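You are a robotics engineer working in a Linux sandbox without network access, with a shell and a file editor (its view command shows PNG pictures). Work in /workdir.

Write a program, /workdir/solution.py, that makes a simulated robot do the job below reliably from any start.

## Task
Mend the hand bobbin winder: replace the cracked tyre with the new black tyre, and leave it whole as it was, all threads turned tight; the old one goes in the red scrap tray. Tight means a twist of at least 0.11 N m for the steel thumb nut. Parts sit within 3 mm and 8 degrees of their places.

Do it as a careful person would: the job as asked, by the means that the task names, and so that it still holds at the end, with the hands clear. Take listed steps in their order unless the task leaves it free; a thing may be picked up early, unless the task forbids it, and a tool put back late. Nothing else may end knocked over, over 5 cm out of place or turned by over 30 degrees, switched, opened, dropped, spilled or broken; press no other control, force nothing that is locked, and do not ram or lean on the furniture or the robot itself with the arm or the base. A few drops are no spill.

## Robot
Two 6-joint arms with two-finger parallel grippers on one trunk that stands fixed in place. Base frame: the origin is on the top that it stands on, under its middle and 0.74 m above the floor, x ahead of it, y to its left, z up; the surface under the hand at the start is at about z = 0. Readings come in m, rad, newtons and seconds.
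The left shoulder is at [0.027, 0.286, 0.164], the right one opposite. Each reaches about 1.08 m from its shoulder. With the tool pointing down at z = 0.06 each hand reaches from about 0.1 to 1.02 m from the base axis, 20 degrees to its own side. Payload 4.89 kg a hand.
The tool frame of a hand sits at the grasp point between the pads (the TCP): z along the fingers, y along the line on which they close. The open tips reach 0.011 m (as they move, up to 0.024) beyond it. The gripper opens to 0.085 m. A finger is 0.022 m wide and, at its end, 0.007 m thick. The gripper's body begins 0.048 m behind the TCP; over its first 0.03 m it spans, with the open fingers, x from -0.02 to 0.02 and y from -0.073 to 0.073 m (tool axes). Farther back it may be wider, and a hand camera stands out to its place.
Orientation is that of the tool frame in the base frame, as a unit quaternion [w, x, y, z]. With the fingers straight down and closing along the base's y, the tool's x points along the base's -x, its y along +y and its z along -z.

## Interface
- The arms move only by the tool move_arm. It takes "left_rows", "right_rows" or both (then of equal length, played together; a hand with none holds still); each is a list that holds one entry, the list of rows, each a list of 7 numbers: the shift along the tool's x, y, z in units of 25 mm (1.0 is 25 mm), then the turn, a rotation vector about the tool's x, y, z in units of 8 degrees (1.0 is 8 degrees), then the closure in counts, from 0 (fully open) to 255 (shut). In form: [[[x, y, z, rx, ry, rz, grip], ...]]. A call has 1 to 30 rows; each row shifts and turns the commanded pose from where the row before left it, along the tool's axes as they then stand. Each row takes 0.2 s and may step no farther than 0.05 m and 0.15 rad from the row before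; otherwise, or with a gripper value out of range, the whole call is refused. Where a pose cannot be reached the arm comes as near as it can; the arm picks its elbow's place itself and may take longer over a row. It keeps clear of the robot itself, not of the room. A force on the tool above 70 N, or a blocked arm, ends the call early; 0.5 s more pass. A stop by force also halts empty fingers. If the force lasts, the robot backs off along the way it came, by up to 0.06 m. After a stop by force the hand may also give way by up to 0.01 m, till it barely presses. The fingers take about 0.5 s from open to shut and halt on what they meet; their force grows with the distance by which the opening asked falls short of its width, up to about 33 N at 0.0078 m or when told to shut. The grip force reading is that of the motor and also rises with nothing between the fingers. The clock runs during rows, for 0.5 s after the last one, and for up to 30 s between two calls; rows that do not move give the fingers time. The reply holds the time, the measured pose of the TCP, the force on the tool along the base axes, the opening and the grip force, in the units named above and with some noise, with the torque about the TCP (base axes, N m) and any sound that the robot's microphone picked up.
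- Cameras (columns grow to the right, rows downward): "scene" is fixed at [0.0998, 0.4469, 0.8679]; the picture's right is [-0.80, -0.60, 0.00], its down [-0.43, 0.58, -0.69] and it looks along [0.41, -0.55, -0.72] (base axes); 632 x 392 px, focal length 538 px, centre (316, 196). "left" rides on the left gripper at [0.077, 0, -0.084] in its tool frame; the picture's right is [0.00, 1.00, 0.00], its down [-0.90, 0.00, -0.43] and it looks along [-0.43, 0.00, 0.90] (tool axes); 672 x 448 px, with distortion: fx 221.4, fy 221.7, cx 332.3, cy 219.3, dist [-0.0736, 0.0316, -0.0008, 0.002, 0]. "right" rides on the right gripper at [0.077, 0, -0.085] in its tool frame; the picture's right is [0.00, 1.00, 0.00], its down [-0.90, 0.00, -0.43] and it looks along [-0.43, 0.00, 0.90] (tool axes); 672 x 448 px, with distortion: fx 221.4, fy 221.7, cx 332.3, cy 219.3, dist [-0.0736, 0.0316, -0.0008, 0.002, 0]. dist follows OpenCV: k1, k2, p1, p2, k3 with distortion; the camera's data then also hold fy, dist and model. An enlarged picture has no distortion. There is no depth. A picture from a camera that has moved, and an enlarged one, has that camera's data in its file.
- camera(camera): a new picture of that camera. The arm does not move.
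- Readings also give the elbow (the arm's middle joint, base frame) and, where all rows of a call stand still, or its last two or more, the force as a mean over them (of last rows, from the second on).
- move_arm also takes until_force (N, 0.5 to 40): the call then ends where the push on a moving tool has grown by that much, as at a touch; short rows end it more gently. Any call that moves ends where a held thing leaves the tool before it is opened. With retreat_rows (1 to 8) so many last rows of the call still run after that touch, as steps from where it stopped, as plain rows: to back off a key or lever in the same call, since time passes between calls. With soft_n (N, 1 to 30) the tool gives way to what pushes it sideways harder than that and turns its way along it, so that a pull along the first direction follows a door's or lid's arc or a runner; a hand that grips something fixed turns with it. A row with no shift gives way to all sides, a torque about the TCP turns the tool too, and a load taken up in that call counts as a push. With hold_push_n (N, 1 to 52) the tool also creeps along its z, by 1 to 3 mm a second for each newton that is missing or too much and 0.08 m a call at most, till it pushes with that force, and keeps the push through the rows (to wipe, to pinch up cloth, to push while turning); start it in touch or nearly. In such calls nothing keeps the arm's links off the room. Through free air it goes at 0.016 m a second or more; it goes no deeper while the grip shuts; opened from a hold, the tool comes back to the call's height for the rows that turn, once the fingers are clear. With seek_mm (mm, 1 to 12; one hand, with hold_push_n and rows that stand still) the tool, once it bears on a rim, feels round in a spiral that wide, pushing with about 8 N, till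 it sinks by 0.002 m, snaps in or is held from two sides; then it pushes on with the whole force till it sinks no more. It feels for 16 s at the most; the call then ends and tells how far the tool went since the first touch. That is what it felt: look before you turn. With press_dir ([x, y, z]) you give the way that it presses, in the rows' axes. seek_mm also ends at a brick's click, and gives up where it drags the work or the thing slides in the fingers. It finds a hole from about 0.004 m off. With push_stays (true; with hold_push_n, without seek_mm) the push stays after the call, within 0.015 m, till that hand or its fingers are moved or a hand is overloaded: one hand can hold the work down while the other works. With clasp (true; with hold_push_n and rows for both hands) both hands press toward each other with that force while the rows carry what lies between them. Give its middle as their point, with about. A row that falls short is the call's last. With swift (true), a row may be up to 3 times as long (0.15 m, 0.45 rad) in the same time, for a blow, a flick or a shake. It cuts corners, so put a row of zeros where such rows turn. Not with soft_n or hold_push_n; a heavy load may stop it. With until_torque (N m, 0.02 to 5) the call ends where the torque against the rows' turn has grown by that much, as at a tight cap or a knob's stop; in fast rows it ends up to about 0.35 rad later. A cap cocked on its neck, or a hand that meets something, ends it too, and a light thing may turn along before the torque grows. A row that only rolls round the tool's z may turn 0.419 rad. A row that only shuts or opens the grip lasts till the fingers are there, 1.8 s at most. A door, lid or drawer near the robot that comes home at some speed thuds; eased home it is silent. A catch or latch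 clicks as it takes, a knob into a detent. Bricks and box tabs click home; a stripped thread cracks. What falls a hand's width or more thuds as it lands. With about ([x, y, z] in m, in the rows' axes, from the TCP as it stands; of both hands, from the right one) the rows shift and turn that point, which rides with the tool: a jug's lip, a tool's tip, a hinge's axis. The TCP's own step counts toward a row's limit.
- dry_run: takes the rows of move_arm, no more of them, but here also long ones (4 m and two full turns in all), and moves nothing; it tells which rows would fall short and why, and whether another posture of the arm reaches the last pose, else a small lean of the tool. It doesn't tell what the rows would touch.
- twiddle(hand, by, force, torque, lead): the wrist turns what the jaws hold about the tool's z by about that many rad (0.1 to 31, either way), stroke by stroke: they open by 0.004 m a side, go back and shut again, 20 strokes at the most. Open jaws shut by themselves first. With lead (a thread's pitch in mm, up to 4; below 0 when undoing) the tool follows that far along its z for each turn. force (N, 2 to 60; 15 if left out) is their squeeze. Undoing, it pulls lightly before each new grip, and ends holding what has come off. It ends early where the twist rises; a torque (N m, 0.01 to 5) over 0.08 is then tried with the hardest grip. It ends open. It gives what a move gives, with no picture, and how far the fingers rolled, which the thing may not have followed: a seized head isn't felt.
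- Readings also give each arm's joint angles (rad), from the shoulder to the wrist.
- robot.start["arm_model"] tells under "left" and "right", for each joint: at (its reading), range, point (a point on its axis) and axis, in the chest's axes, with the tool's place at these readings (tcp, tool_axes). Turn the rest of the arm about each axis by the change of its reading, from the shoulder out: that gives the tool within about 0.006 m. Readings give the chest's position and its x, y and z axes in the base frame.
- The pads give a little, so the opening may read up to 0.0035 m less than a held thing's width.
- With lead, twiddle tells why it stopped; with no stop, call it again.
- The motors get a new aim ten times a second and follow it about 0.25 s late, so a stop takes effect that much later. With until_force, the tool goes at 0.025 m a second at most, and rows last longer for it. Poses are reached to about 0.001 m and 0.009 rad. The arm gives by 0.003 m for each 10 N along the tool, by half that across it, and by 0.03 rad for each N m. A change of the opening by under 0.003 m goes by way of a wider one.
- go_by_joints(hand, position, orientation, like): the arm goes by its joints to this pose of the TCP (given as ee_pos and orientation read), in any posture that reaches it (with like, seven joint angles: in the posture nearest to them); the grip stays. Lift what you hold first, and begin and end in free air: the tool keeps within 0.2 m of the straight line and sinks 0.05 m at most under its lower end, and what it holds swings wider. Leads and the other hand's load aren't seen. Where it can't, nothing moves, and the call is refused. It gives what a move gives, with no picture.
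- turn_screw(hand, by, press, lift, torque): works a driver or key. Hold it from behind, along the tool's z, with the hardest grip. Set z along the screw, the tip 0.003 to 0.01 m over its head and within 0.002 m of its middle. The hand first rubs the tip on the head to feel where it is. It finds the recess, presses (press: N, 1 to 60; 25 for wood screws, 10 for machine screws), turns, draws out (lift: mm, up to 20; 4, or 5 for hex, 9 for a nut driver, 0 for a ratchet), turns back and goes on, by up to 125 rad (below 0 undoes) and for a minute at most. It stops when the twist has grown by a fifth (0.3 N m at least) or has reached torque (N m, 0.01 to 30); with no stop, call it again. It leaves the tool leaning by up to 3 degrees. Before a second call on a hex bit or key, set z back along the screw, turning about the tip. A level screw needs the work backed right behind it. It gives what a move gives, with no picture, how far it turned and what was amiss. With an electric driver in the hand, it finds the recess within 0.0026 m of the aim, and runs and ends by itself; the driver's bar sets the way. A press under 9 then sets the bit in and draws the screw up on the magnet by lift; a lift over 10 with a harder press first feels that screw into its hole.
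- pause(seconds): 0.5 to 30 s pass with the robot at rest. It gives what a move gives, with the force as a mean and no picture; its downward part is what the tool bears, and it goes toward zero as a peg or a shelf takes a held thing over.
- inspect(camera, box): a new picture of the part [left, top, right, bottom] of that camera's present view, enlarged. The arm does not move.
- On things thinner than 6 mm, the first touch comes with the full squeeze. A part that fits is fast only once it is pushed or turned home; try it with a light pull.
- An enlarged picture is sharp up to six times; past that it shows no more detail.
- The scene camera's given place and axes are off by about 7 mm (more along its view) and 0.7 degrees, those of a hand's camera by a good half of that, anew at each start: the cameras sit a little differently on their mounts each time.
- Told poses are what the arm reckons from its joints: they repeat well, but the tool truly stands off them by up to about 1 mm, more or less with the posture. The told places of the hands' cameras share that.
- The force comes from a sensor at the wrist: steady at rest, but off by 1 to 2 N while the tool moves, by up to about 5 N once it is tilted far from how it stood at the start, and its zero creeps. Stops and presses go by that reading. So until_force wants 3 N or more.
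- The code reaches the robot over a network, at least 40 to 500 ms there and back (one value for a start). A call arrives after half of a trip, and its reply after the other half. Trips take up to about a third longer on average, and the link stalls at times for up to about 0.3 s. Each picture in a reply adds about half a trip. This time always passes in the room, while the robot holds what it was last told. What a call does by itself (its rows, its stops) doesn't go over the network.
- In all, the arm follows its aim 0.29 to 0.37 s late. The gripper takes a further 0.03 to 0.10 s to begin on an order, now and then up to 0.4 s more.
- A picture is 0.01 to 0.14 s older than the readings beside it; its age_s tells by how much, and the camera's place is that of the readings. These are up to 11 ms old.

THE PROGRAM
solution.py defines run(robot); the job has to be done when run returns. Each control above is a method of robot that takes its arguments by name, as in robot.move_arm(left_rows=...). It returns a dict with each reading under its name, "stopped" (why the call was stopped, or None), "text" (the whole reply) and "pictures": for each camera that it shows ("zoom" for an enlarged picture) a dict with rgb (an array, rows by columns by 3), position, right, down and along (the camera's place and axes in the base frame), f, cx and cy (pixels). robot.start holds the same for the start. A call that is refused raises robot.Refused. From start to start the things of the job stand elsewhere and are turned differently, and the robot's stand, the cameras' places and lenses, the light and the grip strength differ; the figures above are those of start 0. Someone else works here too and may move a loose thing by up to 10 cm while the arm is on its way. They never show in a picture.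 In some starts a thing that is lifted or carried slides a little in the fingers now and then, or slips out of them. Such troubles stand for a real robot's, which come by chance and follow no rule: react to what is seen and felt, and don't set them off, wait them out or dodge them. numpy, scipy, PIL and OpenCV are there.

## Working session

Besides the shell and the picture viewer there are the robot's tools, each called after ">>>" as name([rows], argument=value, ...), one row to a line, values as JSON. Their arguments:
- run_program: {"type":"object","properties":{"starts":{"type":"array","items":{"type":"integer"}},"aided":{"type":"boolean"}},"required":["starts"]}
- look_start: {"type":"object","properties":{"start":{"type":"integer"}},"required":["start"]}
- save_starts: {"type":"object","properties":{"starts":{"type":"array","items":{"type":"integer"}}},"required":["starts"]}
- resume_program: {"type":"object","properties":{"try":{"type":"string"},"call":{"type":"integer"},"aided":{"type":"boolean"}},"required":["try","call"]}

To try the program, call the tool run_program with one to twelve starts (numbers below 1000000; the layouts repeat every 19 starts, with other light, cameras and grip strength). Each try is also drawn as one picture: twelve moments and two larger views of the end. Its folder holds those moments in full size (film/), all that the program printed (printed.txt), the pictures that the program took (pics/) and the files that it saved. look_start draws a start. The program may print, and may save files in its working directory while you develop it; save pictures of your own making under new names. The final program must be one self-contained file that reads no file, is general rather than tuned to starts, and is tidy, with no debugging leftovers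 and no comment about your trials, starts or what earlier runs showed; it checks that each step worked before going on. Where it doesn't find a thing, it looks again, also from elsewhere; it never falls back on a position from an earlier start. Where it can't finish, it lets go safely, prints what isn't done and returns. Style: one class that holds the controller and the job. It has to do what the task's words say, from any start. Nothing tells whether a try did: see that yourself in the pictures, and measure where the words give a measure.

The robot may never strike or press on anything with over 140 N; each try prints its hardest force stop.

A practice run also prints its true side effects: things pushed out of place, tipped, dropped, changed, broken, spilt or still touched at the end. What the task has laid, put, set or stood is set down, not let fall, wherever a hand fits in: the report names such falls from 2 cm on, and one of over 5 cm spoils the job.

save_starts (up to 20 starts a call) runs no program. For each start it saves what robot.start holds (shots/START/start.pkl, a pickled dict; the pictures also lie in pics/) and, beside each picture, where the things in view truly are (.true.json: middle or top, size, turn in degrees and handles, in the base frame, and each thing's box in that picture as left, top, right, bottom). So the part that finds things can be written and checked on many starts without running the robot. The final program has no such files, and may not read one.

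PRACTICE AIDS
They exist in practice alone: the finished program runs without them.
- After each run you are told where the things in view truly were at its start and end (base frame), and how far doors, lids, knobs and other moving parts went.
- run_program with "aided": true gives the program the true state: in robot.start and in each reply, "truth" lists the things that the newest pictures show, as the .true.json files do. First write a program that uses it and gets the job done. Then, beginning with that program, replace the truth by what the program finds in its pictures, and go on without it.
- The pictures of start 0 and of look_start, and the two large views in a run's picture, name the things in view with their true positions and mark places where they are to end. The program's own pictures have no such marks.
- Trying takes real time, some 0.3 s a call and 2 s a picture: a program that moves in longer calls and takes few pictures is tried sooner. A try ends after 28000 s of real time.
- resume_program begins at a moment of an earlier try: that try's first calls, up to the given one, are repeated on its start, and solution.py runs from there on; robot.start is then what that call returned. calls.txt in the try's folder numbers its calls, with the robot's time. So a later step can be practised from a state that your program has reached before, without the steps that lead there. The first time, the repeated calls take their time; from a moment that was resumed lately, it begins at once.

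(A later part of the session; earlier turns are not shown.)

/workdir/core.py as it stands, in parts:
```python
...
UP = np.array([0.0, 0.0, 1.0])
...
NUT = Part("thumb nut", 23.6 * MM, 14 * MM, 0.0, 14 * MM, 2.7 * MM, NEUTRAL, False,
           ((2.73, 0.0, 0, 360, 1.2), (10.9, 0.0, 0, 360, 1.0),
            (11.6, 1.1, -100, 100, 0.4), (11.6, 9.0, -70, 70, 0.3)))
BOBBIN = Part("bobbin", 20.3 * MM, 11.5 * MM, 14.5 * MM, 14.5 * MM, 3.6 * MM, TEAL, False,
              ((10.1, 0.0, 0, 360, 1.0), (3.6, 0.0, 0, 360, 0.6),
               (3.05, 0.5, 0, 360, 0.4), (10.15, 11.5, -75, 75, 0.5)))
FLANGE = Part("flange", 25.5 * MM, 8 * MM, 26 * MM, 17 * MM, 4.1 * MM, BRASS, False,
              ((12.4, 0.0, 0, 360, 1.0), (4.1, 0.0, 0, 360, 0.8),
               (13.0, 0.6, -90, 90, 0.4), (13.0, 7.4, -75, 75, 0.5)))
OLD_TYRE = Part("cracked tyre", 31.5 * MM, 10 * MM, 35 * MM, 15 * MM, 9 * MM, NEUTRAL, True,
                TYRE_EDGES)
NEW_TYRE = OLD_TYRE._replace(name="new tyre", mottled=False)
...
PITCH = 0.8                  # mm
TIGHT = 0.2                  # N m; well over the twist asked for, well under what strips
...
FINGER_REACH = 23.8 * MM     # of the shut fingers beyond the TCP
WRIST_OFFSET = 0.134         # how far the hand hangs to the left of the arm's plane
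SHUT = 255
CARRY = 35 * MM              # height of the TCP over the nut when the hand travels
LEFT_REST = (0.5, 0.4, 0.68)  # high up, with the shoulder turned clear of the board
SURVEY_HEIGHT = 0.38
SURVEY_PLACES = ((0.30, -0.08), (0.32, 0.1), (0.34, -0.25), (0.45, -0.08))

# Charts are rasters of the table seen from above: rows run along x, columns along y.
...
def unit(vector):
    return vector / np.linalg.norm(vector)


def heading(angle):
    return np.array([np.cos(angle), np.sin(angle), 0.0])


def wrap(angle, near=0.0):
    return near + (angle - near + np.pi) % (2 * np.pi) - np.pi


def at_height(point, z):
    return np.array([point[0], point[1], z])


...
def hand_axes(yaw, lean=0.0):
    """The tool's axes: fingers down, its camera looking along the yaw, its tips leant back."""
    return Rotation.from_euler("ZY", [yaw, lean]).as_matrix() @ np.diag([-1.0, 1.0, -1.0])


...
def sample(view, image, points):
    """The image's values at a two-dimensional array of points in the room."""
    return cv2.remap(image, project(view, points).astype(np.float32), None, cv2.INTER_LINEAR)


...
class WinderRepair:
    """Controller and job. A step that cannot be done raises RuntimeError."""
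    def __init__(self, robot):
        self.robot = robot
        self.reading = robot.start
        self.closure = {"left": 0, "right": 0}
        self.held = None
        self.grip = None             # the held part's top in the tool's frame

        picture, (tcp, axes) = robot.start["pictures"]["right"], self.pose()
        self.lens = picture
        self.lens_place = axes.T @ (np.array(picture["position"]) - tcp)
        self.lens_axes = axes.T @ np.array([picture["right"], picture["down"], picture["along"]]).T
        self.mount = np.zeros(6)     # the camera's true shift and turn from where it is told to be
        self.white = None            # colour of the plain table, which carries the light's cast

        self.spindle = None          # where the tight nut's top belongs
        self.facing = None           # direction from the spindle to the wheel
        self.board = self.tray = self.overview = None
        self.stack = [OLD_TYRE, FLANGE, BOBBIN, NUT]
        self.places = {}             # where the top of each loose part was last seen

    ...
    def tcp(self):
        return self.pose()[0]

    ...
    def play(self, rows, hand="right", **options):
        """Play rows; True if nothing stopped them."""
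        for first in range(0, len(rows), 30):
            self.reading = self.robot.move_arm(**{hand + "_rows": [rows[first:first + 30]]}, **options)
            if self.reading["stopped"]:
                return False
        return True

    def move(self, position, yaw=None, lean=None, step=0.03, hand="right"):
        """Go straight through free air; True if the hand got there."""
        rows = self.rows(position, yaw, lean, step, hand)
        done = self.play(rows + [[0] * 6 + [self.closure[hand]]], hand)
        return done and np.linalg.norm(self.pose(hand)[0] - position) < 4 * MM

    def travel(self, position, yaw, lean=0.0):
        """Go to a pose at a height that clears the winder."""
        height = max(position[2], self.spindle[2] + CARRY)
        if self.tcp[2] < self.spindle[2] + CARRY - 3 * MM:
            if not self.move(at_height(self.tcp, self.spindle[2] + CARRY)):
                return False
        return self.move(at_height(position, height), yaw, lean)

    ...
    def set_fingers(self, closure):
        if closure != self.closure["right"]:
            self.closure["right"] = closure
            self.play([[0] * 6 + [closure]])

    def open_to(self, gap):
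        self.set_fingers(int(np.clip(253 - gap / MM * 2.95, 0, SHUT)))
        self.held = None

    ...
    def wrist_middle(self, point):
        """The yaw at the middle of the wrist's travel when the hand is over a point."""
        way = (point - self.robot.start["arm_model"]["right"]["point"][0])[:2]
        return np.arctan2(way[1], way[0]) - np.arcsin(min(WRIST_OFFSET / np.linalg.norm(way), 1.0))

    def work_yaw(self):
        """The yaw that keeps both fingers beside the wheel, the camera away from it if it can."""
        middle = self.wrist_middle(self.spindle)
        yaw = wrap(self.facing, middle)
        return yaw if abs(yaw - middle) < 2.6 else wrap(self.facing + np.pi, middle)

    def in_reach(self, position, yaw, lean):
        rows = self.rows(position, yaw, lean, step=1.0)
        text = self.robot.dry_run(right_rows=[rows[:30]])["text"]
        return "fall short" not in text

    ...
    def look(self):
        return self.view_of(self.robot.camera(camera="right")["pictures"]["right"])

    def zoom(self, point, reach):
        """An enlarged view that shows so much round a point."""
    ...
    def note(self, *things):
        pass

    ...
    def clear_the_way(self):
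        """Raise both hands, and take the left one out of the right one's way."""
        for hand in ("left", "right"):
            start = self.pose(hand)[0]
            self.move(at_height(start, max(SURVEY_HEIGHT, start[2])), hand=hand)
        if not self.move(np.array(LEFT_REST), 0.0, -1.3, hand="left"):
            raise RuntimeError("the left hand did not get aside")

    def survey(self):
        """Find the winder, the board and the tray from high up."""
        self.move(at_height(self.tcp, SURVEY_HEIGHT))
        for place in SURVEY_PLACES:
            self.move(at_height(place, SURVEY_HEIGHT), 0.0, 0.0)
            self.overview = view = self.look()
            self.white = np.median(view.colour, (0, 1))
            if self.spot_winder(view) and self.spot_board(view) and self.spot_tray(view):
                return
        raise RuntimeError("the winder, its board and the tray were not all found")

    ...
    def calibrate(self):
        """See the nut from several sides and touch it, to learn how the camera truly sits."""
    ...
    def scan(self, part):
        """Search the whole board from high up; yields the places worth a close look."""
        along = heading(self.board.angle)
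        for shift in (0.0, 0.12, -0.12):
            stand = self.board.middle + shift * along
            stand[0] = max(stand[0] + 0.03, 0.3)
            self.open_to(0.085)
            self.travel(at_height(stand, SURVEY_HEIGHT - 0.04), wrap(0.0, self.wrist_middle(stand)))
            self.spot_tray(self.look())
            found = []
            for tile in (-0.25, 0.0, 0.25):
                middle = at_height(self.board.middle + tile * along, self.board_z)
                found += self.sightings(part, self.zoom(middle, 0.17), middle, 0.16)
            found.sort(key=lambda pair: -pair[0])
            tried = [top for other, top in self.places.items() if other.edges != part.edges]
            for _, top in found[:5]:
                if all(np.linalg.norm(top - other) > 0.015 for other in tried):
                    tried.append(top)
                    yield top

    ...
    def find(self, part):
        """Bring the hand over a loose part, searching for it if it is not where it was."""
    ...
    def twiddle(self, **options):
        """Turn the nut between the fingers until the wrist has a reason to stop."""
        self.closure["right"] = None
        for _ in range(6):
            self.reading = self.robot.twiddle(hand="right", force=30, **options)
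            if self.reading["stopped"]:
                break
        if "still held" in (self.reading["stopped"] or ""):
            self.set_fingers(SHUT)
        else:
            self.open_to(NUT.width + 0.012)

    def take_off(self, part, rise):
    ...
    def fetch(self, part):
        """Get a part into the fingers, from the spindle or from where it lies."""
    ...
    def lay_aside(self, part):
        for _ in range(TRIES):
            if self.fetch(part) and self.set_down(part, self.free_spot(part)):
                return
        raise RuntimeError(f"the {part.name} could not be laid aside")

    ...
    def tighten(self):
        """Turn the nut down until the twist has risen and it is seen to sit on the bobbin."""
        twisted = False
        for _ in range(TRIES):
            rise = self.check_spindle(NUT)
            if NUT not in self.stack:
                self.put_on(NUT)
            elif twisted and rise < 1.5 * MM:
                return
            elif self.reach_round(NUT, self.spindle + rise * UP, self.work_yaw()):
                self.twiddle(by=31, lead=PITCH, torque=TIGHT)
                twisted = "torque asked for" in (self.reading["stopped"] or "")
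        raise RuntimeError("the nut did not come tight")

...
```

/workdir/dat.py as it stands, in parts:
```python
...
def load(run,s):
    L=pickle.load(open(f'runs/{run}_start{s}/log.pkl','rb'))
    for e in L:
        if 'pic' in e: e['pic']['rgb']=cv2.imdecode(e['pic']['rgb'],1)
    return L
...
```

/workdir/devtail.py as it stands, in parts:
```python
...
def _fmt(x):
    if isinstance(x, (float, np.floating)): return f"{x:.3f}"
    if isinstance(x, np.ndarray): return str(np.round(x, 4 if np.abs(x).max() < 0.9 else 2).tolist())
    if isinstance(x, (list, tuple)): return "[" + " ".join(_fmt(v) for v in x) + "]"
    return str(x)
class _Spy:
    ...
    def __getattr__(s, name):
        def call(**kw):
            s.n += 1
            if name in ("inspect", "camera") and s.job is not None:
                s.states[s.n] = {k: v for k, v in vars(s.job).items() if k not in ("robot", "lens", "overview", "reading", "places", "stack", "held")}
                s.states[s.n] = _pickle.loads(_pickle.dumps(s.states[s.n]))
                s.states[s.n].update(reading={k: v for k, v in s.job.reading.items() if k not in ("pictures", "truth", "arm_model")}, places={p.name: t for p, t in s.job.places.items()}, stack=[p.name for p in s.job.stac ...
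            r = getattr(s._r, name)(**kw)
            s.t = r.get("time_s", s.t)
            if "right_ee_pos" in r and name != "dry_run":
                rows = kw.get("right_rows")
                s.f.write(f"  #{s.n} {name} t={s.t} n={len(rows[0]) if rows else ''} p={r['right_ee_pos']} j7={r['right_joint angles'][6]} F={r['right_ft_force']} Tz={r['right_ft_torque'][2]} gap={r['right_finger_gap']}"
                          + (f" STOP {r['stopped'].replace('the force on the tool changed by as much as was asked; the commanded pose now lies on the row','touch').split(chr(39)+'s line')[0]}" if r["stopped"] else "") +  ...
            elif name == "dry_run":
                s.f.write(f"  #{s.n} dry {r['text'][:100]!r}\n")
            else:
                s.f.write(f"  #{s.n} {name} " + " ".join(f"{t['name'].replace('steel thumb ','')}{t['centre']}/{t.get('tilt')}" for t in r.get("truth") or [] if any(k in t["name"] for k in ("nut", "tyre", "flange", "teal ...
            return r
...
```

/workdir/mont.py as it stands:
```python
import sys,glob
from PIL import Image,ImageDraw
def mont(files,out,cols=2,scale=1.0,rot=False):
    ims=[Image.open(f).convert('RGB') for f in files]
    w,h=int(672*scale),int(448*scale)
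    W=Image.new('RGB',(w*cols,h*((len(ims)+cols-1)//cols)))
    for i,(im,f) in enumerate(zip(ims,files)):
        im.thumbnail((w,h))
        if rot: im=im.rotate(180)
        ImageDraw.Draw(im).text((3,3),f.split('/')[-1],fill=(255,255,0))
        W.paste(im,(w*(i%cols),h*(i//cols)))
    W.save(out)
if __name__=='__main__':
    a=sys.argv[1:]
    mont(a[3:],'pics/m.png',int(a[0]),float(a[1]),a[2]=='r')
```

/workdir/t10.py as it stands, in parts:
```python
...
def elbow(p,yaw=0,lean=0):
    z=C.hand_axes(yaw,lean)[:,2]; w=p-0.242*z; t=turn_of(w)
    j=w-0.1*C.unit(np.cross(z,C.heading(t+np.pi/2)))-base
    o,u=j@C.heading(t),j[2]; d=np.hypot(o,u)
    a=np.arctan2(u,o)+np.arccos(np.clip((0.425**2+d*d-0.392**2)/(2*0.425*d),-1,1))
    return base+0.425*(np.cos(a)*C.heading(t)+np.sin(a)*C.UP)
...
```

>>> run_program(starts=[24], aided=true)

```text
start 24: the program ran to its end; ended at 49 s after 255 calls; force stops 0; side effects: none; picture: runs/014_start24/film.png
truly, at the start (base frame, m): drive wheel middle [0.223, 0.03, 0.054], turned -90.0 degrees; black tyre middle [0.246, -0.126, 0.014], turned -88.0 degrees; brass flange middle [0.223, -0.036, 0.05], turned -90.0 degrees; teal bobbin middle [0.223, -0.036, 0.059], turned -90.0 degrees; axle cap middle [0.223, 0.03, 0.058], turned -90.0 degrees; steel thumb nut middle [0.223, -0.036, 0.073], turned -90.0 degrees; cracked tyre middle [0.223, -0.037, 0.04], turned -90.0 degrees; scrap top [0.243, 0.24, 0.013], turned -90.0 degrees; hand winder leaflet middle [0.491, 0.0, 0.133], turned -90.0 degrees; red scrap tray middle [0.243, 0.24, 0.02], turned -90.0 degrees; hand winder base middle [0.223, 0.0, 0.043], turned -90.0 degrees; cream project board middle [0.223, 0.0, 0.005], turned -90.0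 degrees
truly, at the end (base frame, m): drive wheel middle [0.223, 0.03, 0.054], turned -90.0 degrees; black tyre middle [0.246, -0.126, 0.014], turned -88.0 degrees; brass flange middle [0.223, -0.036, 0.05], turned -90.0 degrees; teal bobbin middle [0.223, -0.036, 0.059], turned -90.0 degrees; axle cap middle [0.223, 0.03, 0.058], turned -90.0 degrees; steel thumb nut middle [0.223, -0.036, 0.073], turned -90.0 degrees; cracked tyre middle [0.223, -0.037, 0.04], turned -90.0 degrees; scrap top [0.243, 0.24, 0.013], turned -90.0 degrees; hand winder leaflet middle [0.491, 0.0, 0.133], turned -90.0 degrees; hand winder base middle [0.223, 0.0, 0.043], turned -90.0 degrees; cream project board middle [0.223, 0.0, 0.005], turned -90.0 degrees
ray (0.243, 0.29) A.A.A..
  tray (0.243, 0.34) ..AA...
  tray (0.293, 0.34) .......
  tray (0.343, 0.34) .......
  tray (0.2, 0.2) .AAA...
  tray (0.393, 0.34) .......
  survey .....A ......
(0.48, 0.22, 0.8) True [0.037, -0.403, 0.0, 1.471, 2.459, 1.36, -0.038] [-0.1071, 0.419, 0.5549]
  tray (0.243, 0.24) .......
  tray (0.243, 0.29) .......
  tray (0.243, 0.34) .......
  tray (0.293, 0.34) .......
  tray (0.343, 0.34) .......
  tray (0.2, 0.2) .A.....
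  tray (0.393, 0.34) .......
  survey ...... ......
(0.42, 0.15, 0.85) True [0.26, -0.386, 0.0, 1.391, 2.503, 1.429, -0.01] [-0.097, 0.455, 0.558]
  tray (0.243, 0.24) .......
  tray (0.243, 0.29) .......
  tray (0.243, 0.34) .......
  tray (0.293, 0.34) .......
  tray (0.343, 0.34) .......
  tray (0.2, 0.2) .......
  tray (0.393, 0.34) .......
  survey ...... ......
[{'name': 'drive wheel', 'centre': [0.223, 0.03, 0.054], 'size': [0.1, 0.1, 0.038], 'yaw': -90.0, 'tilt': 0, 'foot_top_z': [0.035, 0.073]}, {'name': 'black tyre', 'centre': [0.246, -0.126, 0.014], 'size': [0.032, 0.031, 0.01], 'yaw': -88.0, 'tilt': 0, 'foot_top_z': [0.009, 0.019]}, {'name': 'brass flange', 'centre': [0.223, -0.036, 0.05], 'size': [0.026, 0.025, 0.008], 'yaw': -90.0, 'tilt': 0, 'foot_top_z': [0.046, 0.054]}, {'name': 'teal bobbin', 'centre': [0.223, -0.036, 0.059], 'size': [0.02, 0.02, 0.012], 'yaw': -90.0, 'tilt': 0, 'foot_top_z': [0.054, 0.065]}, {'name': 'axle cap', 'centre': [0.223, 0.03, 0.058], 'size': [0.016, 0.016, 0.013], 'yaw': -90.0, 'tilt': 0, 'foot_top_z': [0.052, 0.065]}, {'name': 'steel thumb nut', 'centre': [0.223, -0.036, 0.073], 'size': [0.024, 0.024, 0.014], 'yaw': -90.0, 'tilt': 0, 'foot_top_z': [0.066, 0.08]}, {'name': 'cracked tyre', 'centre': [0.223, -0.037, 0.04], 'size': [0.032, 0.031, 0.01], 'yaw': -90.0, 'tilt': 0, 'foot_top_z': [0.035, 0.045]}, {'name': 'scrap', 'top': [0.243, 0.24, 0.013], 'size': [0.104, 0.084], 'yaw': -90.0}, {'name': 'hand winder leaflet', 'centre': [0.491, 0.0, 0.133], 'size': [0.42, 0.193, 0.265], 'yaw': -90.0, 'tilt': 0, 'foot_top_z': [0.0, 0.265]}, {'name': 'red scrap tray', 'centre': [0.243, 0.24, 0.02], 'size': [0.11, 0.09, 0.022], 'yaw': -90.0, 'tilt': 0, 'foot_top_z': [0.009, 0.031]}, {'name': 'hand winder base', 'centre': [0.223, 0.0,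 0.043], 'size': [0.19, 0.115, 0.068], 'yaw': -90.0, 'tilt': 0, 'foot_top_z': [0.009, 0.077]}, {'name': 'cream project board', 'centre': [0.223, 0.0, 0.005], 'size': [0.72, 0.32, 0.009], 'yaw': -90.0, 'tilt': 0, 'foot_top_z': [0.0, 0.009]}]
```

```bash
cd /workdir; head -12 runs/014_start24/printed.txt | cut -c1-150; ls runs/014_start24/pics; python3 mont.py 2 0.9 n runs/014_start24/pics/*scene.png shots/12/pics/000_scene.png
```

```text
(0.5, 0.4, 0.68) True [-0.604, -0.604, 0.0, 1.82, 2.463, 0.995, -0.182] [-0.1339, 0.277, 0.5139]
  tray (0.243, 0.24) AAAAAAA
  tray (0.243, 0.29) AAAAAAA
  tray (0.243, 0.34) AAAAAAA
  tray (0.293, 0.34) A.AAA..
  tray (0.343, 0.34) .......
  tray (0.2, 0.2) AAAAAAA
  tray (0.393, 0.34) .......
  survey ...... ......
(0.5, 0.3, 0.72) True [-0.195, -0.503, 0.0, 1.679, 2.47, 1.283, -0.079] [-0.1389, 0.3731, 0.5369]
  tray (0.243, 0.24) .AA....
  tray (0.243, 0.29) A.A.A..
000_left.json
000_left.png
000_right.json
000_right.png
000_scene.json
000_scene.png
069_scene.json
069_scene.png
133_scene.json
133_scene.png
197_scene.json
197_scene.png
261_scene.json
261_scene.png
```

View /workdir/pics/m.png

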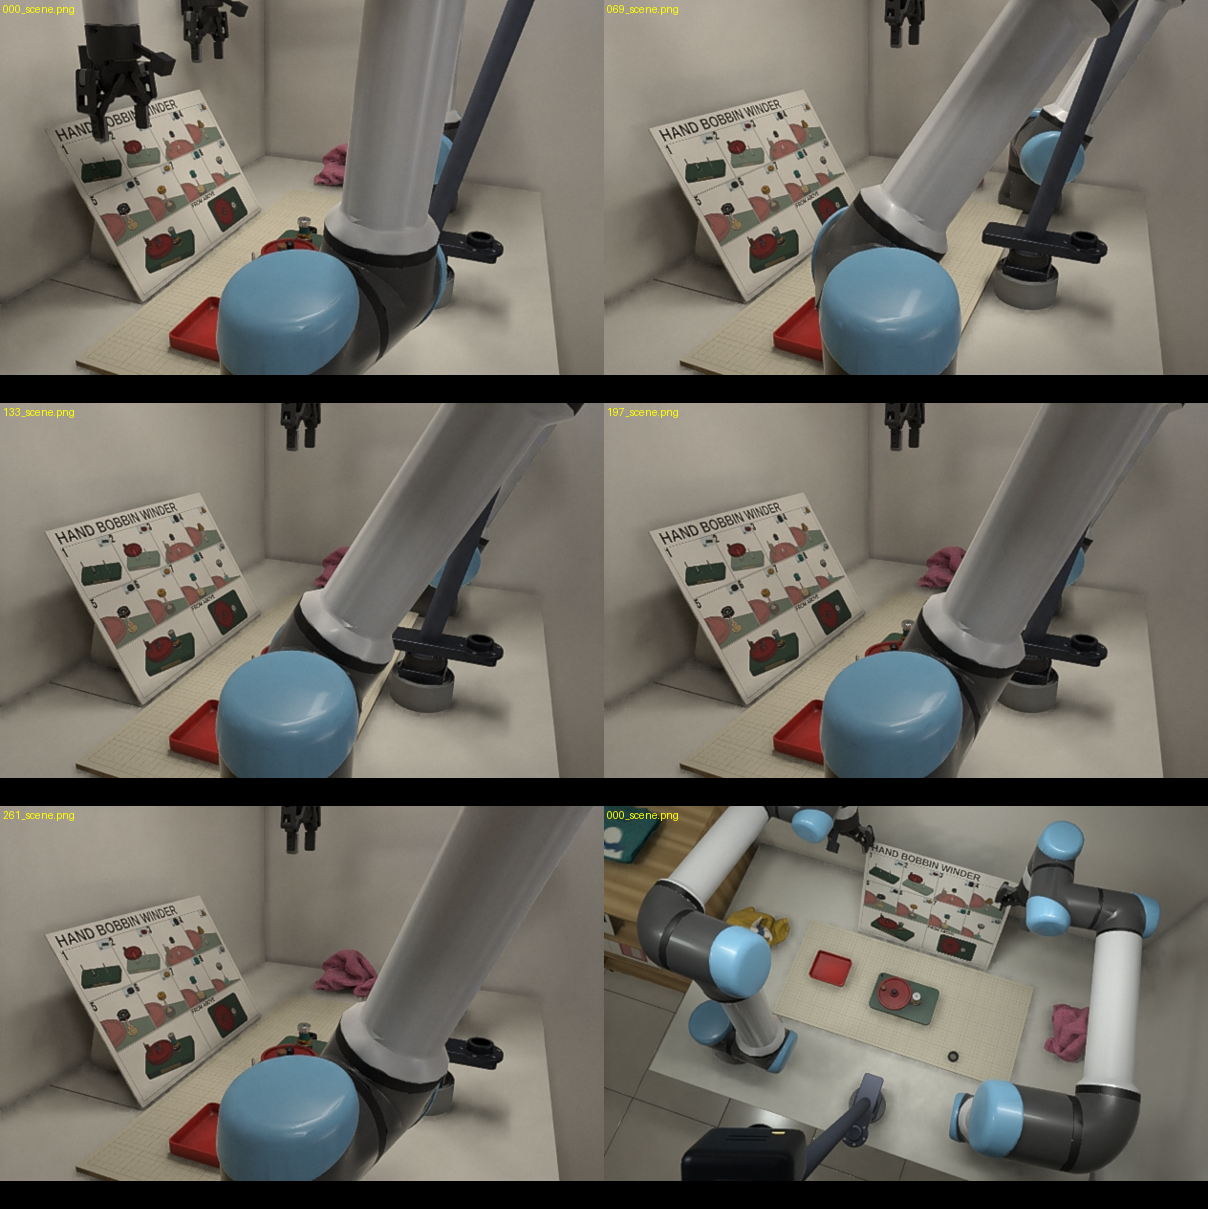

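```bash
cd /workdir; cat > t11.py <<'E'
import pickle,numpy as np,cv2
from PIL import Image
import core as C
from types import SimpleNamespace as NS
tiles=[]
for n in range(19):
    s=pickle.load(open(f'shots/{n}/start.pkl','rb')); row=[]
    for cam in ('right','scene'):
        p=s['pictures'][cam]
        v=NS(eye=np.array(p['position']),axes=np.array([p['right'],p['down'],p['along']]).T,fx=p['f'],fy=p.get('fy',p['f']),cx=p['cx'],cy=p['cy'],dist=p.get('dist'))
        X,Y=np.meshgrid(np.arange(0.9,0.0,-0.005),np.arange(-0.3,-0.95,-0.005),indexing='ij')
        P=np.dstack([X,Y,0*X]); im=C.sample(v,p['rgb'],P)
        g=np.uint8(np.clip(255*(im/np.percentile(im,99))**1.0,0,255)); g=np.ascontiguousarray(g)
        for y in (-0.5,-0.6,-0.7,-0.8):
            c=int((-0.3-y)/0.005); g[::6,c]=(255,0,0); g[1::6,c]=(255,0,0)
        row.append(g)
    t=np.ascontiguousarray(np.hstack(row)); cv2.putText(t,str(n),(3,14),0,0.5,(255,255,0),1); tiles.append(t)
    print(n,s['right_ee_pos'],s['right_elbow'],s['left_ee_pos'])
tiles.append(tiles[0]*0)
Image.fromarray(np.vstack([np.hstack(tiles[i:i+5]) for i in range(0,20,5)])).save('pics/m.png')
E
python3 t11.py
```

```text
0 [0.6298, -0.3467, 0.2984] [0.129, -0.4199, 0.5828] [0.5368, 0.1633, 0.3181]
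1 [0.5412, -0.1479, 0.3077] [0.102, -0.401, 0.5869] [0.6175, 0.4014, 0.323]
2 [0.4743, -0.0168, 0.2699] [0.122, -0.375, 0.582] [0.5299, 0.5442, 0.3579]
3 [0.5147, -0.4296, 0.2957] [0.0111, -0.3961, 0.586] [0.5455, 0.1314, 0.3082]
4 [0.4629, -0.3174, 0.3545] [-0.0369, -0.4049, 0.5779] [0.5336, 0.1727, 0.3556]
5 [0.5181, -0.2154, 0.2685] [0.058, -0.4131, 0.589] [0.5311, 0.1825, 0.3074]
6 [0.5169, -0.2183, 0.3045] [0.0498, -0.4142, 0.5891] [0.5839, 0.2759, 0.281]
7 [0.5011, -0.3509, 0.3364] [-0.004, -0.403, 0.5838] [0.5547, 0.083, 0.3397]
8 [0.5169, -0.22, 0.2877] [0.0519, -0.414, 0.589] [0.5545, 0.2509, 0.3581]
9 [0.5246, -0.2, 0.2534] [0.0741, -0.41, 0.5893] [0.5321, 0.1781, 0.3599]
10 [0.5564, -0.2606, 0.3572] [0.071, -0.4121, 0.5891] [0.5049, 0.245, 0.2593]
11 [0.4935, -0.2677, 0.3187] [0.008, -0.4148, 0.5859] [0.5403, 0.1515, 0.3397]
12 [0.5118, -0.2302, 0.3533] [0.0391, -0.4158, 0.5891] [0.6192, 0.2562, 0.2597]
13 [0.6022, -0.2945, 0.3118] [0.1101, -0.414, 0.586] [0.5522, 0.0993, 0.3046]
14 [0.537, -0.2906, 0.2723] [0.051, -0.4131, 0.589] [0.606, 0.1894, 0.3085]
15 [0.5189, -0.213, 0.3515] [0.0523, -0.414, 0.5889] [0.6183, 0.29, 0.2721]
16 [0.5441, -0.1369, 0.3579] [0.1091, -0.398, 0.586] [0.624, 0.3554, 0.334]
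17 [0.5857, -0.5395, 0.2546] [0.099, -0.4321, 0.587] [0.5562, 0.0702, 0.3277]
18 [0.5954, -0.384, 0.3087] [0.0899, -0.4179, 0.588] [0.5276, 0.1901, 0.3285]/workdir/t11.py:13: RuntimeWarning: invalid value encountered in divide
  g=np.uint8(np.clip(255*(im/np.percentile(im,99))**1.0,0,255)); g=np.ascontiguousarray(g)
/workdir/t11.py:13: RuntimeWarning: invalid value encountered in cast
  g=np.uint8(np.clip(255*(im/np.percentile(im,99))**1.0,0,255)); g=np.ascontiguousarray(g)
```

View /workdir/pics/m.png

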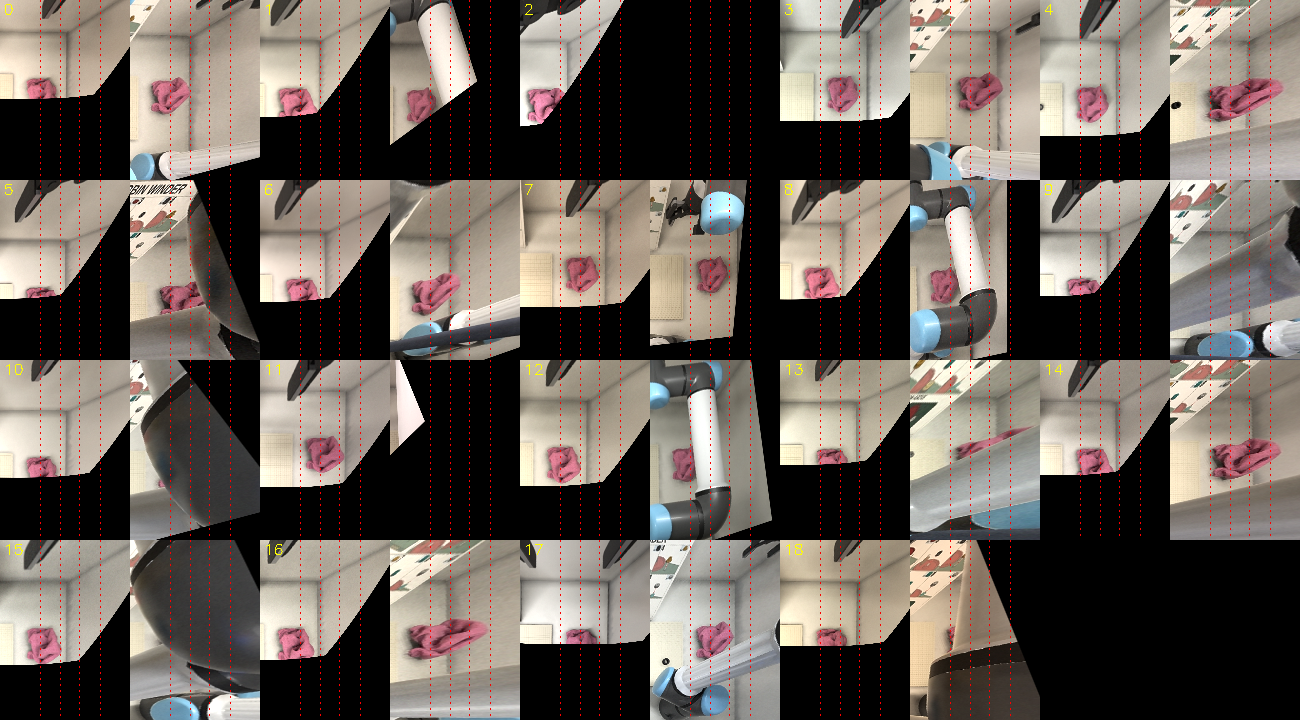

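```bash
cd /workdir; cp core.py core_v2.py; python3 - <<'E'
import re,glob,numpy as np
from t10 import elbow
for s in (20,21,22,23,24,25,27,28,31):
    m=[]
    for l in open(f'runs/013_start{s}/log.txt'):
        g=re.search(r'p=\[([^\]]*)\]',l)
        if g: p=np.array(eval(g.group(1))); m.append((elbow(p)[1].round(3),p.round(2).tolist()))
    print(s,min(m))
for p,lean in (((0.3,-0.08,0.38),0),((0.33,-0.08,0.38),0.12),((0.33,-0.1,0.37),0.12),((0.33,-0.12,0.37),0.15),((0.34,-0.1,0.36),0.15),((0.34,0.1,0.36),0.15),((0.34,-0.25,0.36),0.15),((0.34,-0.02,0.36),0.15),((0.323,0.064,0.36),0),((0.323,0.064,0.25),0),((0.27,-0.04,0.25),0)):
    print(p,lean,elbow(np.array(p),0,lean).round(3))
E
```

```text
20 (np.float64(-0.496), [0.24, -0.21, 0.12])
21 (np.float64(-0.476), [0.3, -0.08, 0.38])
22 (np.float64(-0.476), [0.3, -0.08, 0.38])
23 (np.float64(-0.482), [0.26, -0.2, 0.12])
24 (np.float64(-0.589), [0.13, -0.19, 0.13])
25 (np.float64(-0.509), [0.22, -0.2, 0.12])
27 (np.float64(-0.497), [0.22, -0.13, 0.12])
28 (np.float64(-0.512), [0.21, -0.16, 0.12])
31 (np.float64(-0.523), [0.2, -0.19, 0.12])
(0.3, -0.08, 0.38) 0 [-0.017 -0.476  0.578]
(0.33, -0.08, 0.38) 0.12 [ 0.012 -0.449  0.585]
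(0.33, -0.1, 0.37) 0.12 [-0.003 -0.455  0.583]
(0.33, -0.12, 0.37) 0.15 [-0.013 -0.456  0.581]
(0.34, -0.1, 0.36) 0.15 [ 0.006 -0.449  0.585]
(0.34, 0.1, 0.36) 0.15 [ 0.132 -0.345  0.576]
(0.34, -0.25, 0.36) 0.15 [-0.093 -0.437  0.56 ]
(0.34, -0.02, 0.36) 0.15 [ 0.061 -0.419  0.589]
(0.323, 0.064, 0.36) 0 [ 0.089 -0.389  0.587]
(0.323, 0.064, 0.25) 0 [ 0.096 -0.381  0.586]
(0.27, -0.04, 0.25) 0 [ 0.01  -0.467  0.583]
```

```bash
cd /workdir; python3 - <<'E'
s=open('core.py').read()
def rep(a,b):
    global s
    assert s.count(a)==1,(s.count(a),a)
    s=s.replace(a,b)
rep('''WRIST_OFFSET = 0.134         # how far the hand hangs to the left of the arm's plane
''','''UPPER_ARM, FOREARM, WRIST_LINK, HAND_LENGTH = 0.425, 0.392, 0.1, 0.242
WRIST_OFFSET = 0.134         # how far the hand hangs to the left of the arm's plane
ELBOW_ROOM = 0.555           # right of the board's middle; beyond that comes the wall
''')
rep('''LEFT_REST = (0.5, 0.4, 0.68)  # high up, with the shoulder turned clear of the board
SURVEY_HEIGHT = 0.38
SURVEY_PLACES = ((0.30, -0.08), (0.32, 0.1), (0.34, -0.25), (0.45, -0.08))
''','''LEFT_REST = (np.array([0.42, 0.15, 0.85]), -0.4, -1.5)  # keeps its shoulder clear of the board
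SURVEY_HEIGHT, SURVEY_LEAN = 0.38, 0.12
SURVEY_PLACES = ((0.33, -0.08), (0.33, 0.1), (0.35, -0.25), (0.45, -0.08))
''')
rep('''self.move(np.array(LEFT_REST), 0.0, -1.3, hand="left")''','''self.move(*LEFT_REST, hand="left")''')
rep('''self.move(at_height(place, SURVEY_HEIGHT), 0.0, 0.0)''','''self.move(at_height(place, SURVEY_HEIGHT), 0.0, SURVEY_LEAN)''')
rep('''        self.move(at_height(self.tcp, SURVEY_HEIGHT))
        for place''','''        self.move(at_height(self.tcp, max(self.tcp[2], 0.12)))
        for place''')
rep('''        self.white = None ''','''        self.shoulder = (np.array(robot.start["chest position"])
                         + robot.start["arm_model"]["right"]["point"][0])
        self.white = None ''')
rep('''way = (point - self.robot.start["arm_model"]["right"]["point"][0])[:2]''','''way = (point - self.shoulder)[:2]''')
rep('''    def in_reach(self, position, yaw, lean):
''','''    def elbow_has_room(self, position, yaw, lean):
        """Whether the elbow stays off the wall with the hand at this pose and raised above it."""
        fingers = hand_axes(yaw, lean)[:, 2]
        for z in (position[2], self.spindle[2] + CARRY):
            wrist = at_height(position, z) - HAND_LENGTH * fingers
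            turn = self.wrist_middle(wrist)
            link = WRIST_LINK * unit(np.cross(fingers, heading(turn + np.pi / 2)))
            out, up = np.array([heading(turn), UP]) @ (wrist - link - self.shoulder)
            span = np.hypot(out, up)
            bend = (UPPER_ARM ** 2 + span ** 2 - FOREARM ** 2) / (2 * UPPER_ARM * span)
            rise = np.arctan2(up, out) + np.arccos(np.clip(bend, -1, 1))
            y = self.shoulder[1] + UPPER_ARM * np.cos(rise) * np.sin(turn)
            if y < self.board.middle[1] - ELBOW_ROOM:
                return False
        return True

    def in_reach(self, position, yaw, lean):
        if not self.elbow_has_room(position, yaw, lean):
            return False
''')
rep('''            stand[0] = max(stand[0] + 0.03, 0.3)
            self.open_to(0.085)
            self.travel(at_height(stand, SURVEY_HEIGHT - 0.04), wrap(0.0, self.wrist_middle(stand)))
''','''            stand[0] = max(stand[0] + 0.05, SURVEY_PLACES[0][0])
            self.open_to(0.085)
            self.travel(at_height(stand, SURVEY_HEIGHT - 0.04), 0.0, SURVEY_LEAN)
''')
rep('''        """Turn the nut between the fingers until the wrist has a reason to stop."""
        self.closure["right"] = None
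        for _ in range(6):
            self.reading = self.robot.twiddle(hand="right", force=30, **options)
            if self.reading["stopped"]:
                break
        if "still held" in (self.reading["stopped"] or ""):
            self.set_fingers(SHUT)
        else:
            self.open_to(NUT.width + 0.012)
''','''        """Turn the nut between the fingers until the wrist has a reason to stop; gives that."""
        self.closure["right"] = None
        for _ in range(6):
            self.reading = self.robot.twiddle(hand="right", force=30, **options)
            reason = self.reading["stopped"] or ""
            if reason:
                break
        if "still held" in reason:
            self.set_fingers(SHUT)
        else:
            self.open_to(NUT.width + 0.012)
        return reason
''')
rep('''                self.twiddle(by=31, lead=PITCH, torque=TIGHT)
                twisted = "torque asked for" in (self.reading["stopped"] or "")
''','''                twisted = "torque asked for" in self.twiddle(by=31, lead=PITCH, torque=TIGHT)
''')
open('core.py','w').write(s)
E
python3 -c "
import pickle; s=pickle.load(open('/workdir/shots/0/start.pkl','rb')); print([k for k in s]); print(s['chest position'] if 'chest position' in s else s.get('chest'))"; grep -h "colour" runs/013_start*/log.txt | sed -E 's/^[0-9]+s colour //; s/([0-9]\.[0-9][0-9])[0-9]+/\1/g' | sort | awk '{k=$1 $2; if (k ~ /^bobbin/) k="b"; if (k ~ /^flange/) k="f"; a[k]=a[k] " | " $(NF-3) $(NF-2) " " $(NF-1) " " $NF} END {for (k in a) print k, a[k]}' | cut -c1-1500
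```

```text
['stopped', 'text', 'time_s', 'left_ee_pos', 'left_orientation', 'left_ft_force', 'left_ft_torque', 'left_finger_gap', 'left_finger_force', 'left_joint angles', 'left_elbow', 'right_ee_pos', 'right_orientation', 'right_ft_force', 'right_ft_torque', 'right_finger_gap', 'right_finger_force', 'right_joint angles', 'right_elbow', 'chest position', 'chest axes', 'pictures', 'arm_model']
[-0.0002, -0.0001, 0.1639]
newtyre  | [-0.02,0.04] 0.04 -1.40 | [-0.02,0.05] 0.01 -1.01 | [-0.02,0.05] 0.03 -1.34 | [-0.02,0.06] 0.01 -0.99 | [-0.02,0.06] 0.01 -1.00 | [-0.02,0.08] 0.01 -0.92 | [-0.02,0.08] 0.02 -1.01 | [-0.03,0.04] 0.03 -1.24 | [-0.03,0.05] 0.01 -0.91 | [-0.03,0.05] 0.01 -0.94 | [-0.03,0.05] 0.02 -1.04 | [-0.03,0.05] 0.02 -1.07 | [-0.03,0.05] 0.03 -1.25 | [-0.03,0.05] 0.03 -1.30 | [-0.03,0.05] 0.03 -1.31 | [-0.03,0.06] 0.02 -1.21 | [-0.03,0.06] 0.02 -1.29 | [-0.03,0.07] 0.01 -1.19 | [-0.03,0.07] 0.02 -1.13 | [-0.04,0.05] 0.02 -0.96 | [-0.04,0.07] 0.02 -1.02 | [-0.04,0.07] 0.02 -1.03 | [-0.04,0.08] 0.01 -1.07 | [-0.04,0.08] 0.01 -1.16 | [-0.05,0.05] 0.01 -1.15 | [-0.05,0.10] 0.00 -1.10 | [-0.05,0.10] 0.00 -1.10
b  | [-0.32,0.07] 0.00 -0.03 | [-0.34,0.04] 0.00 0.07 | [-0.37,0.06] 0.00 -0.07 | [-0.37,0.07] 0.00 -0.19 | [-0.38,0.05] 0.00 -0.22 | [-0.38,0.06] 0.00 -0.00 | [-0.40,0.03] 0.00 -0.10 | [-0.40,0.06] 0.00 -0.27 | [-0.40,0.06] 0.01 0.00 | [-0.42,0.04] 0.00 -0.12 | [-0.42,0.06] 0.00 -0.11 | [-0.42,0.06] 0.00 -0.18 | [-0.46,0.06] 0.01 -0.15 | [-0.50,0.10] 0.00 -0.22 | [-0.51,0.09] 0.00 -0.29 | [-0.52,0.06] 0.01 -0.16 | [-0.55,0.08] 0.00 -0.22 | [-0.58,0.05] 0.01 -0.33 | [-0.60,0.06] 0.00 -0.15 | [-0.63,0.05] 0.01 -0.30 | [-0.63,0.05] 0.01 -0.34 | [-0.69,0.06] 0.01 -0.34 | [-0.70,0.07] 0.01 -0.32
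thumbnut  | [-0.02,0.06] 0.00 0.54 | [-0.02,0.06] 0.00 0.55 | [-0.02,0.07] 0.00 0.68 | [-0.03,0.06] 0.01 0.36 | [-0.03,0.08] 0.00 0.57 | [-0.04,0.05] 0.01 0.41 | [-0.04,0.06] 0.01 0.43 | [-0.04,0.10] 0.01 0.53 | [-0.05,0.06] 0.01 0.50 | [-0.05,0.06] 0.01 0.51 | [-0.05,0.07] 0.00 0.57 | [-0.05,0.08] 0.00 0.57 | [-0.05,0.08] 0.02 0.36 | [-0.05,0.16] 0.00 0.69 | [-0.06,0.04] 0.02 0.37 | [-0.06,0.05] 0.00 0.49 | [-0.06,0.06] 0.00 0.50 | [-0.06,0.08] 0.00 0.70 | [-0.06,0.09] 0.00 0.53 | [-0.07,0.12] 0.01 0.23 | [-0.07,0.12] 0.01 0.24 | [-0.07,0.13] 0.00 0.47 | [-0.08,0.13] 0.00 0.50 | [-0.09,0.12] 0.00 0.54
f  | [-0.02,-0.41] 0.00 0.43 | [-0.02,-0.42] 0.00 0.45 | [-0.04,-0.31] 0.00 0.38 | [-0.04,-0.40] 0.00 0.47 | [-0.05,-0.27] 0.00 0.49 | [-0.05,-0.28] 0.00 0.42 | [-0.05,-0.28] 0.00 0.47 | [-0.05,-0.42] 0.00 0.47 | [-0.05,-0.57] 0.01 0.29 | [0.01,-0.49] 0.01 0.42 | [0.05,-0.56] 0.00 0.33 | [0.05,-0.62] 0.02 0.25 | [0.06,-0.56] 0.01 0.26 | [0.07,-0.59] 0.00 0.42 | [0.07,-0.63] 0.02 0.17 | [0.07,-0.64] 0.02 0.24 | [0.08,-0.63] 0.01 0.24 | [0.10,-0.69] 0.01 0.26 | [0.10,-0.73] 0.02 0.20 | [0.11,-0.69] 0.01 0.05 | [0.11,-0.72] 0.01 0.11 | [0.12,-0.67] 0.02 0.21 | [0.14,-0.74] 0.02 0.01 | [0.15,-0.78] 0.01 0.05 | [0.15,-0.79] 0.02 0.17 | [0.15,-0.80] 0.02 -0.01 | [0.16,-0.77] 0.01 0.08 | [0.16,-0.84] 0.01 -0.12 | [0.17,-0.85] 0.02 0.00 | [0.18,-0.81] 0.02 -0.12 | [0.18,-0.81] 0.02 -0.13 | [0.18,-0.82] 0.02 0.01 | [0.18,-0.83] 0.01 -0.13
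crackedtyre  | [-0.00,-0.00] 0.22 -0.60 | [-0.00,-0.00] 0.22 -0.78 | [-0.00,-0.01] 0.22 -0.57 | [-0.00,-0.01] 0.23 -0.57 | [-0.00,-0.02] 0.23 -0.77 | [-0.00,0.01] 0.23 -0.60 | [-0.01,-0.01] 0.22 -0.56 | [-0.02,0.06] 0.01 -0.99 | [-0.03,0.05] 0.01 -1.05 | [0.00,-0.00] 0.23 -0.69 | [0.00,-0.01] 0.22 -0.66 | [0.00,-0.01] 0.23 -0.72 | [0.00,0.01] 0.22 -0.60 | [0.01,-0.00] 0.21 -0.74 | [0.01,-0.01] 0.22 -0.69 | [0.01,-0.02] 0.22 -0.60
```

```bash
cd /workdir; sed -i 's/^NEUTRAL, TEAL, BRASS = .*/NEUTRAL, TEAL, BRASS = (-0.04, 0.06), (-0.35, 0.06), (0.0, -0.3)/' core.py
python3 - <<'E'
s=open('/workdir/devtail.py').read()
s=s.replace('''for k in ("nut", "tyre", "flange", "teal"))''','''for k in ("nut", "tyre", "flange", "teal", "tray", "base"))''')
s=s.replace("t['name'].replace('steel thumb ','')","t['name'].replace('steel thumb ','').replace('red scrap ','').replace('hand winder ','')")
s=s.replace('''            s.t = r.get("time_s", s.t)
''','''            s.t = r.get("time_s", s.t)
            if r.get("pictures") and r.get("truth") is not None: s.truth = r["truth"]
''')
open('/workdir/devtail.py','w').write(s)
E
cat > exp12.py <<'E'
NAMES={NUT:'steel thumb nut',BOBBIN:'teal bobbin',FLANGE:'brass flange',OLD_TYRE:'cracked tyre',NEW_TYRE:'black tyre'}
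def run(robot):
    spy=_Spy(robot); WinderRepair.note = lambda self, *a: spy.f.write(f"{spy.t:.0f}s " + " ".join(_fmt(v) for v in a) + "\n")
    J=WinderRepair(spy); spy.job=J; DATA=[]
    rng=np.random.default_rng(int(robot.start['pictures']['right']['rgb'].sum())%100000)
    def truth(part):
        return next((t for t in spy.truth if t['name']==NAMES[part]),None)
    def keep(view): 
        return dict(rgb=np.uint8(np.clip(np.exp(view.colour)-12+0.5,0,255)),eye=view.eye,axes=view.axes,fx=view.fx,fy=view.fy,cx=view.cx,cy=view.cy,dist=view.dist,tcp=J.tcp)
    def drop(part):
        target=J.tray.middle if part==OLD_TYRE else J.spindle+rng.uniform(0.09,0.13)*heading(J.facing+np.pi+rng.uniform(-1.1,0.6))
        t=rng.uniform(-0.05,1) if rng.random()<0.7 else rng.uniform(0,0.25)
        way=unit((target-J.spindle)*(1,1,0)); p=at_height(J.spindle+t*(target-J.spindle),J.spindle[2]+CARRY)
        v=rng.choice([0.0,0.01,0.025])*rng.choice([-1,1])
        J.travel(p-4*v*way,J.work_yaw())
        rows=J.rows(p+2*v*way,step=max(abs(v),1e-3)*1.01) if v else [[0]*6+[255] for _ in range(6)]
        for r in rows[-3:]: r[6]=120
        J.play(rows); J.closure['right']=120; J.held=None
        spy.pause(seconds=2)
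        J.look(); T=truth(part)
        if T is None:
            J.travel(at_height((0.35,J.spindle[1]),0.36),0.0,0.12); J.look(); T=truth(part)
        return p-J.spindle,v,T
    try:
        J.clear_the_way(); J.survey(); J.calibrate(); J.find(NEW_TYRE)
        for part in (NUT,BOBBIN,FLANGE,OLD_TYRE,NEW_TYRE):
            for k in range(7):
                if not (J.fetch(part) or J.fetch(part)): print(part.name,'not fetched'); break
                off,v,T=drop(part)
                if T is None: print(part.name,'LOST'); break
                c=np.array(T['centre']); rel=c-at_height(J.spindle,0)
                flat=min(T['tilt'],180-T['tilt'])<4 and not (part==NUT and T['tilt']>90)
                onsp=np.linalg.norm(rel[:2])<0.008
                J.note('DROP',part.name,off[:2],v,rel,T['tilt'],T['foot_top_z'],'flat' if flat else 'ODD', 'onspindle' if onsp else '')
                if not flat or c[2]>0.02:
                    rec=dict(part=part.name,T=T,all=spy.truth,views=[],wide=[],state={k:v for k,v in vars(J).items() if k in ('spindle','facing','board','tray','white','mount')},stack=[p.name for p in J.stack],places={p.name:t for p,t in J.places.items()})
                    J.open_to(0.045)
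                    mid=J.wrist_middle(c)
                    for yaw in (mid-0.8,mid+0.8,mid+2.4):
                        if J.in_reach(at_height(c,J.spindle[2]+CARRY),yaw,0.0):
                            J.travel(at_height(c,J.spindle[2]+CARRY),yaw); rec['views'].append(keep(J.zoom(c,0.05)))
                    J.open_to(0.085)
                    J.travel(at_height((max(J.board.middle[0]+0.05,0.33),J.board.middle[1]),0.34),0.0,0.12)
                    rec['wide'].append(keep(J.zoom(c+rng.uniform(-0.07,0.07,3)*(1,1,0),0.17)))
                    DATA.append(rec); _pickle.dump(DATA,open('odd.pkl','wb'))
                if not flat:
                    if onsp: raise RuntimeError('cocked')
                    J.places[part]=c; break
                if not onsp: J.places[part]=c+part.height/2*UP
                if c[2]>0.02 and not onsp and np.linalg.norm((c-J.wheel)[:2])<0.05: break
                if onsp and part==NUT: continue
            else:
                pass
            if part in J.stack or J.held: J.lay_aside(part)
            elif part not in J.places:
                J.lay_aside(part)
    except Exception:
        print(_tb.format_exc()[-300:]); spy.f.write(_tb.format_exc())
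E
cat core.py devtail.py exp12.py > solution.py; python3 -c "import solution"
```

```text
(no output)
```

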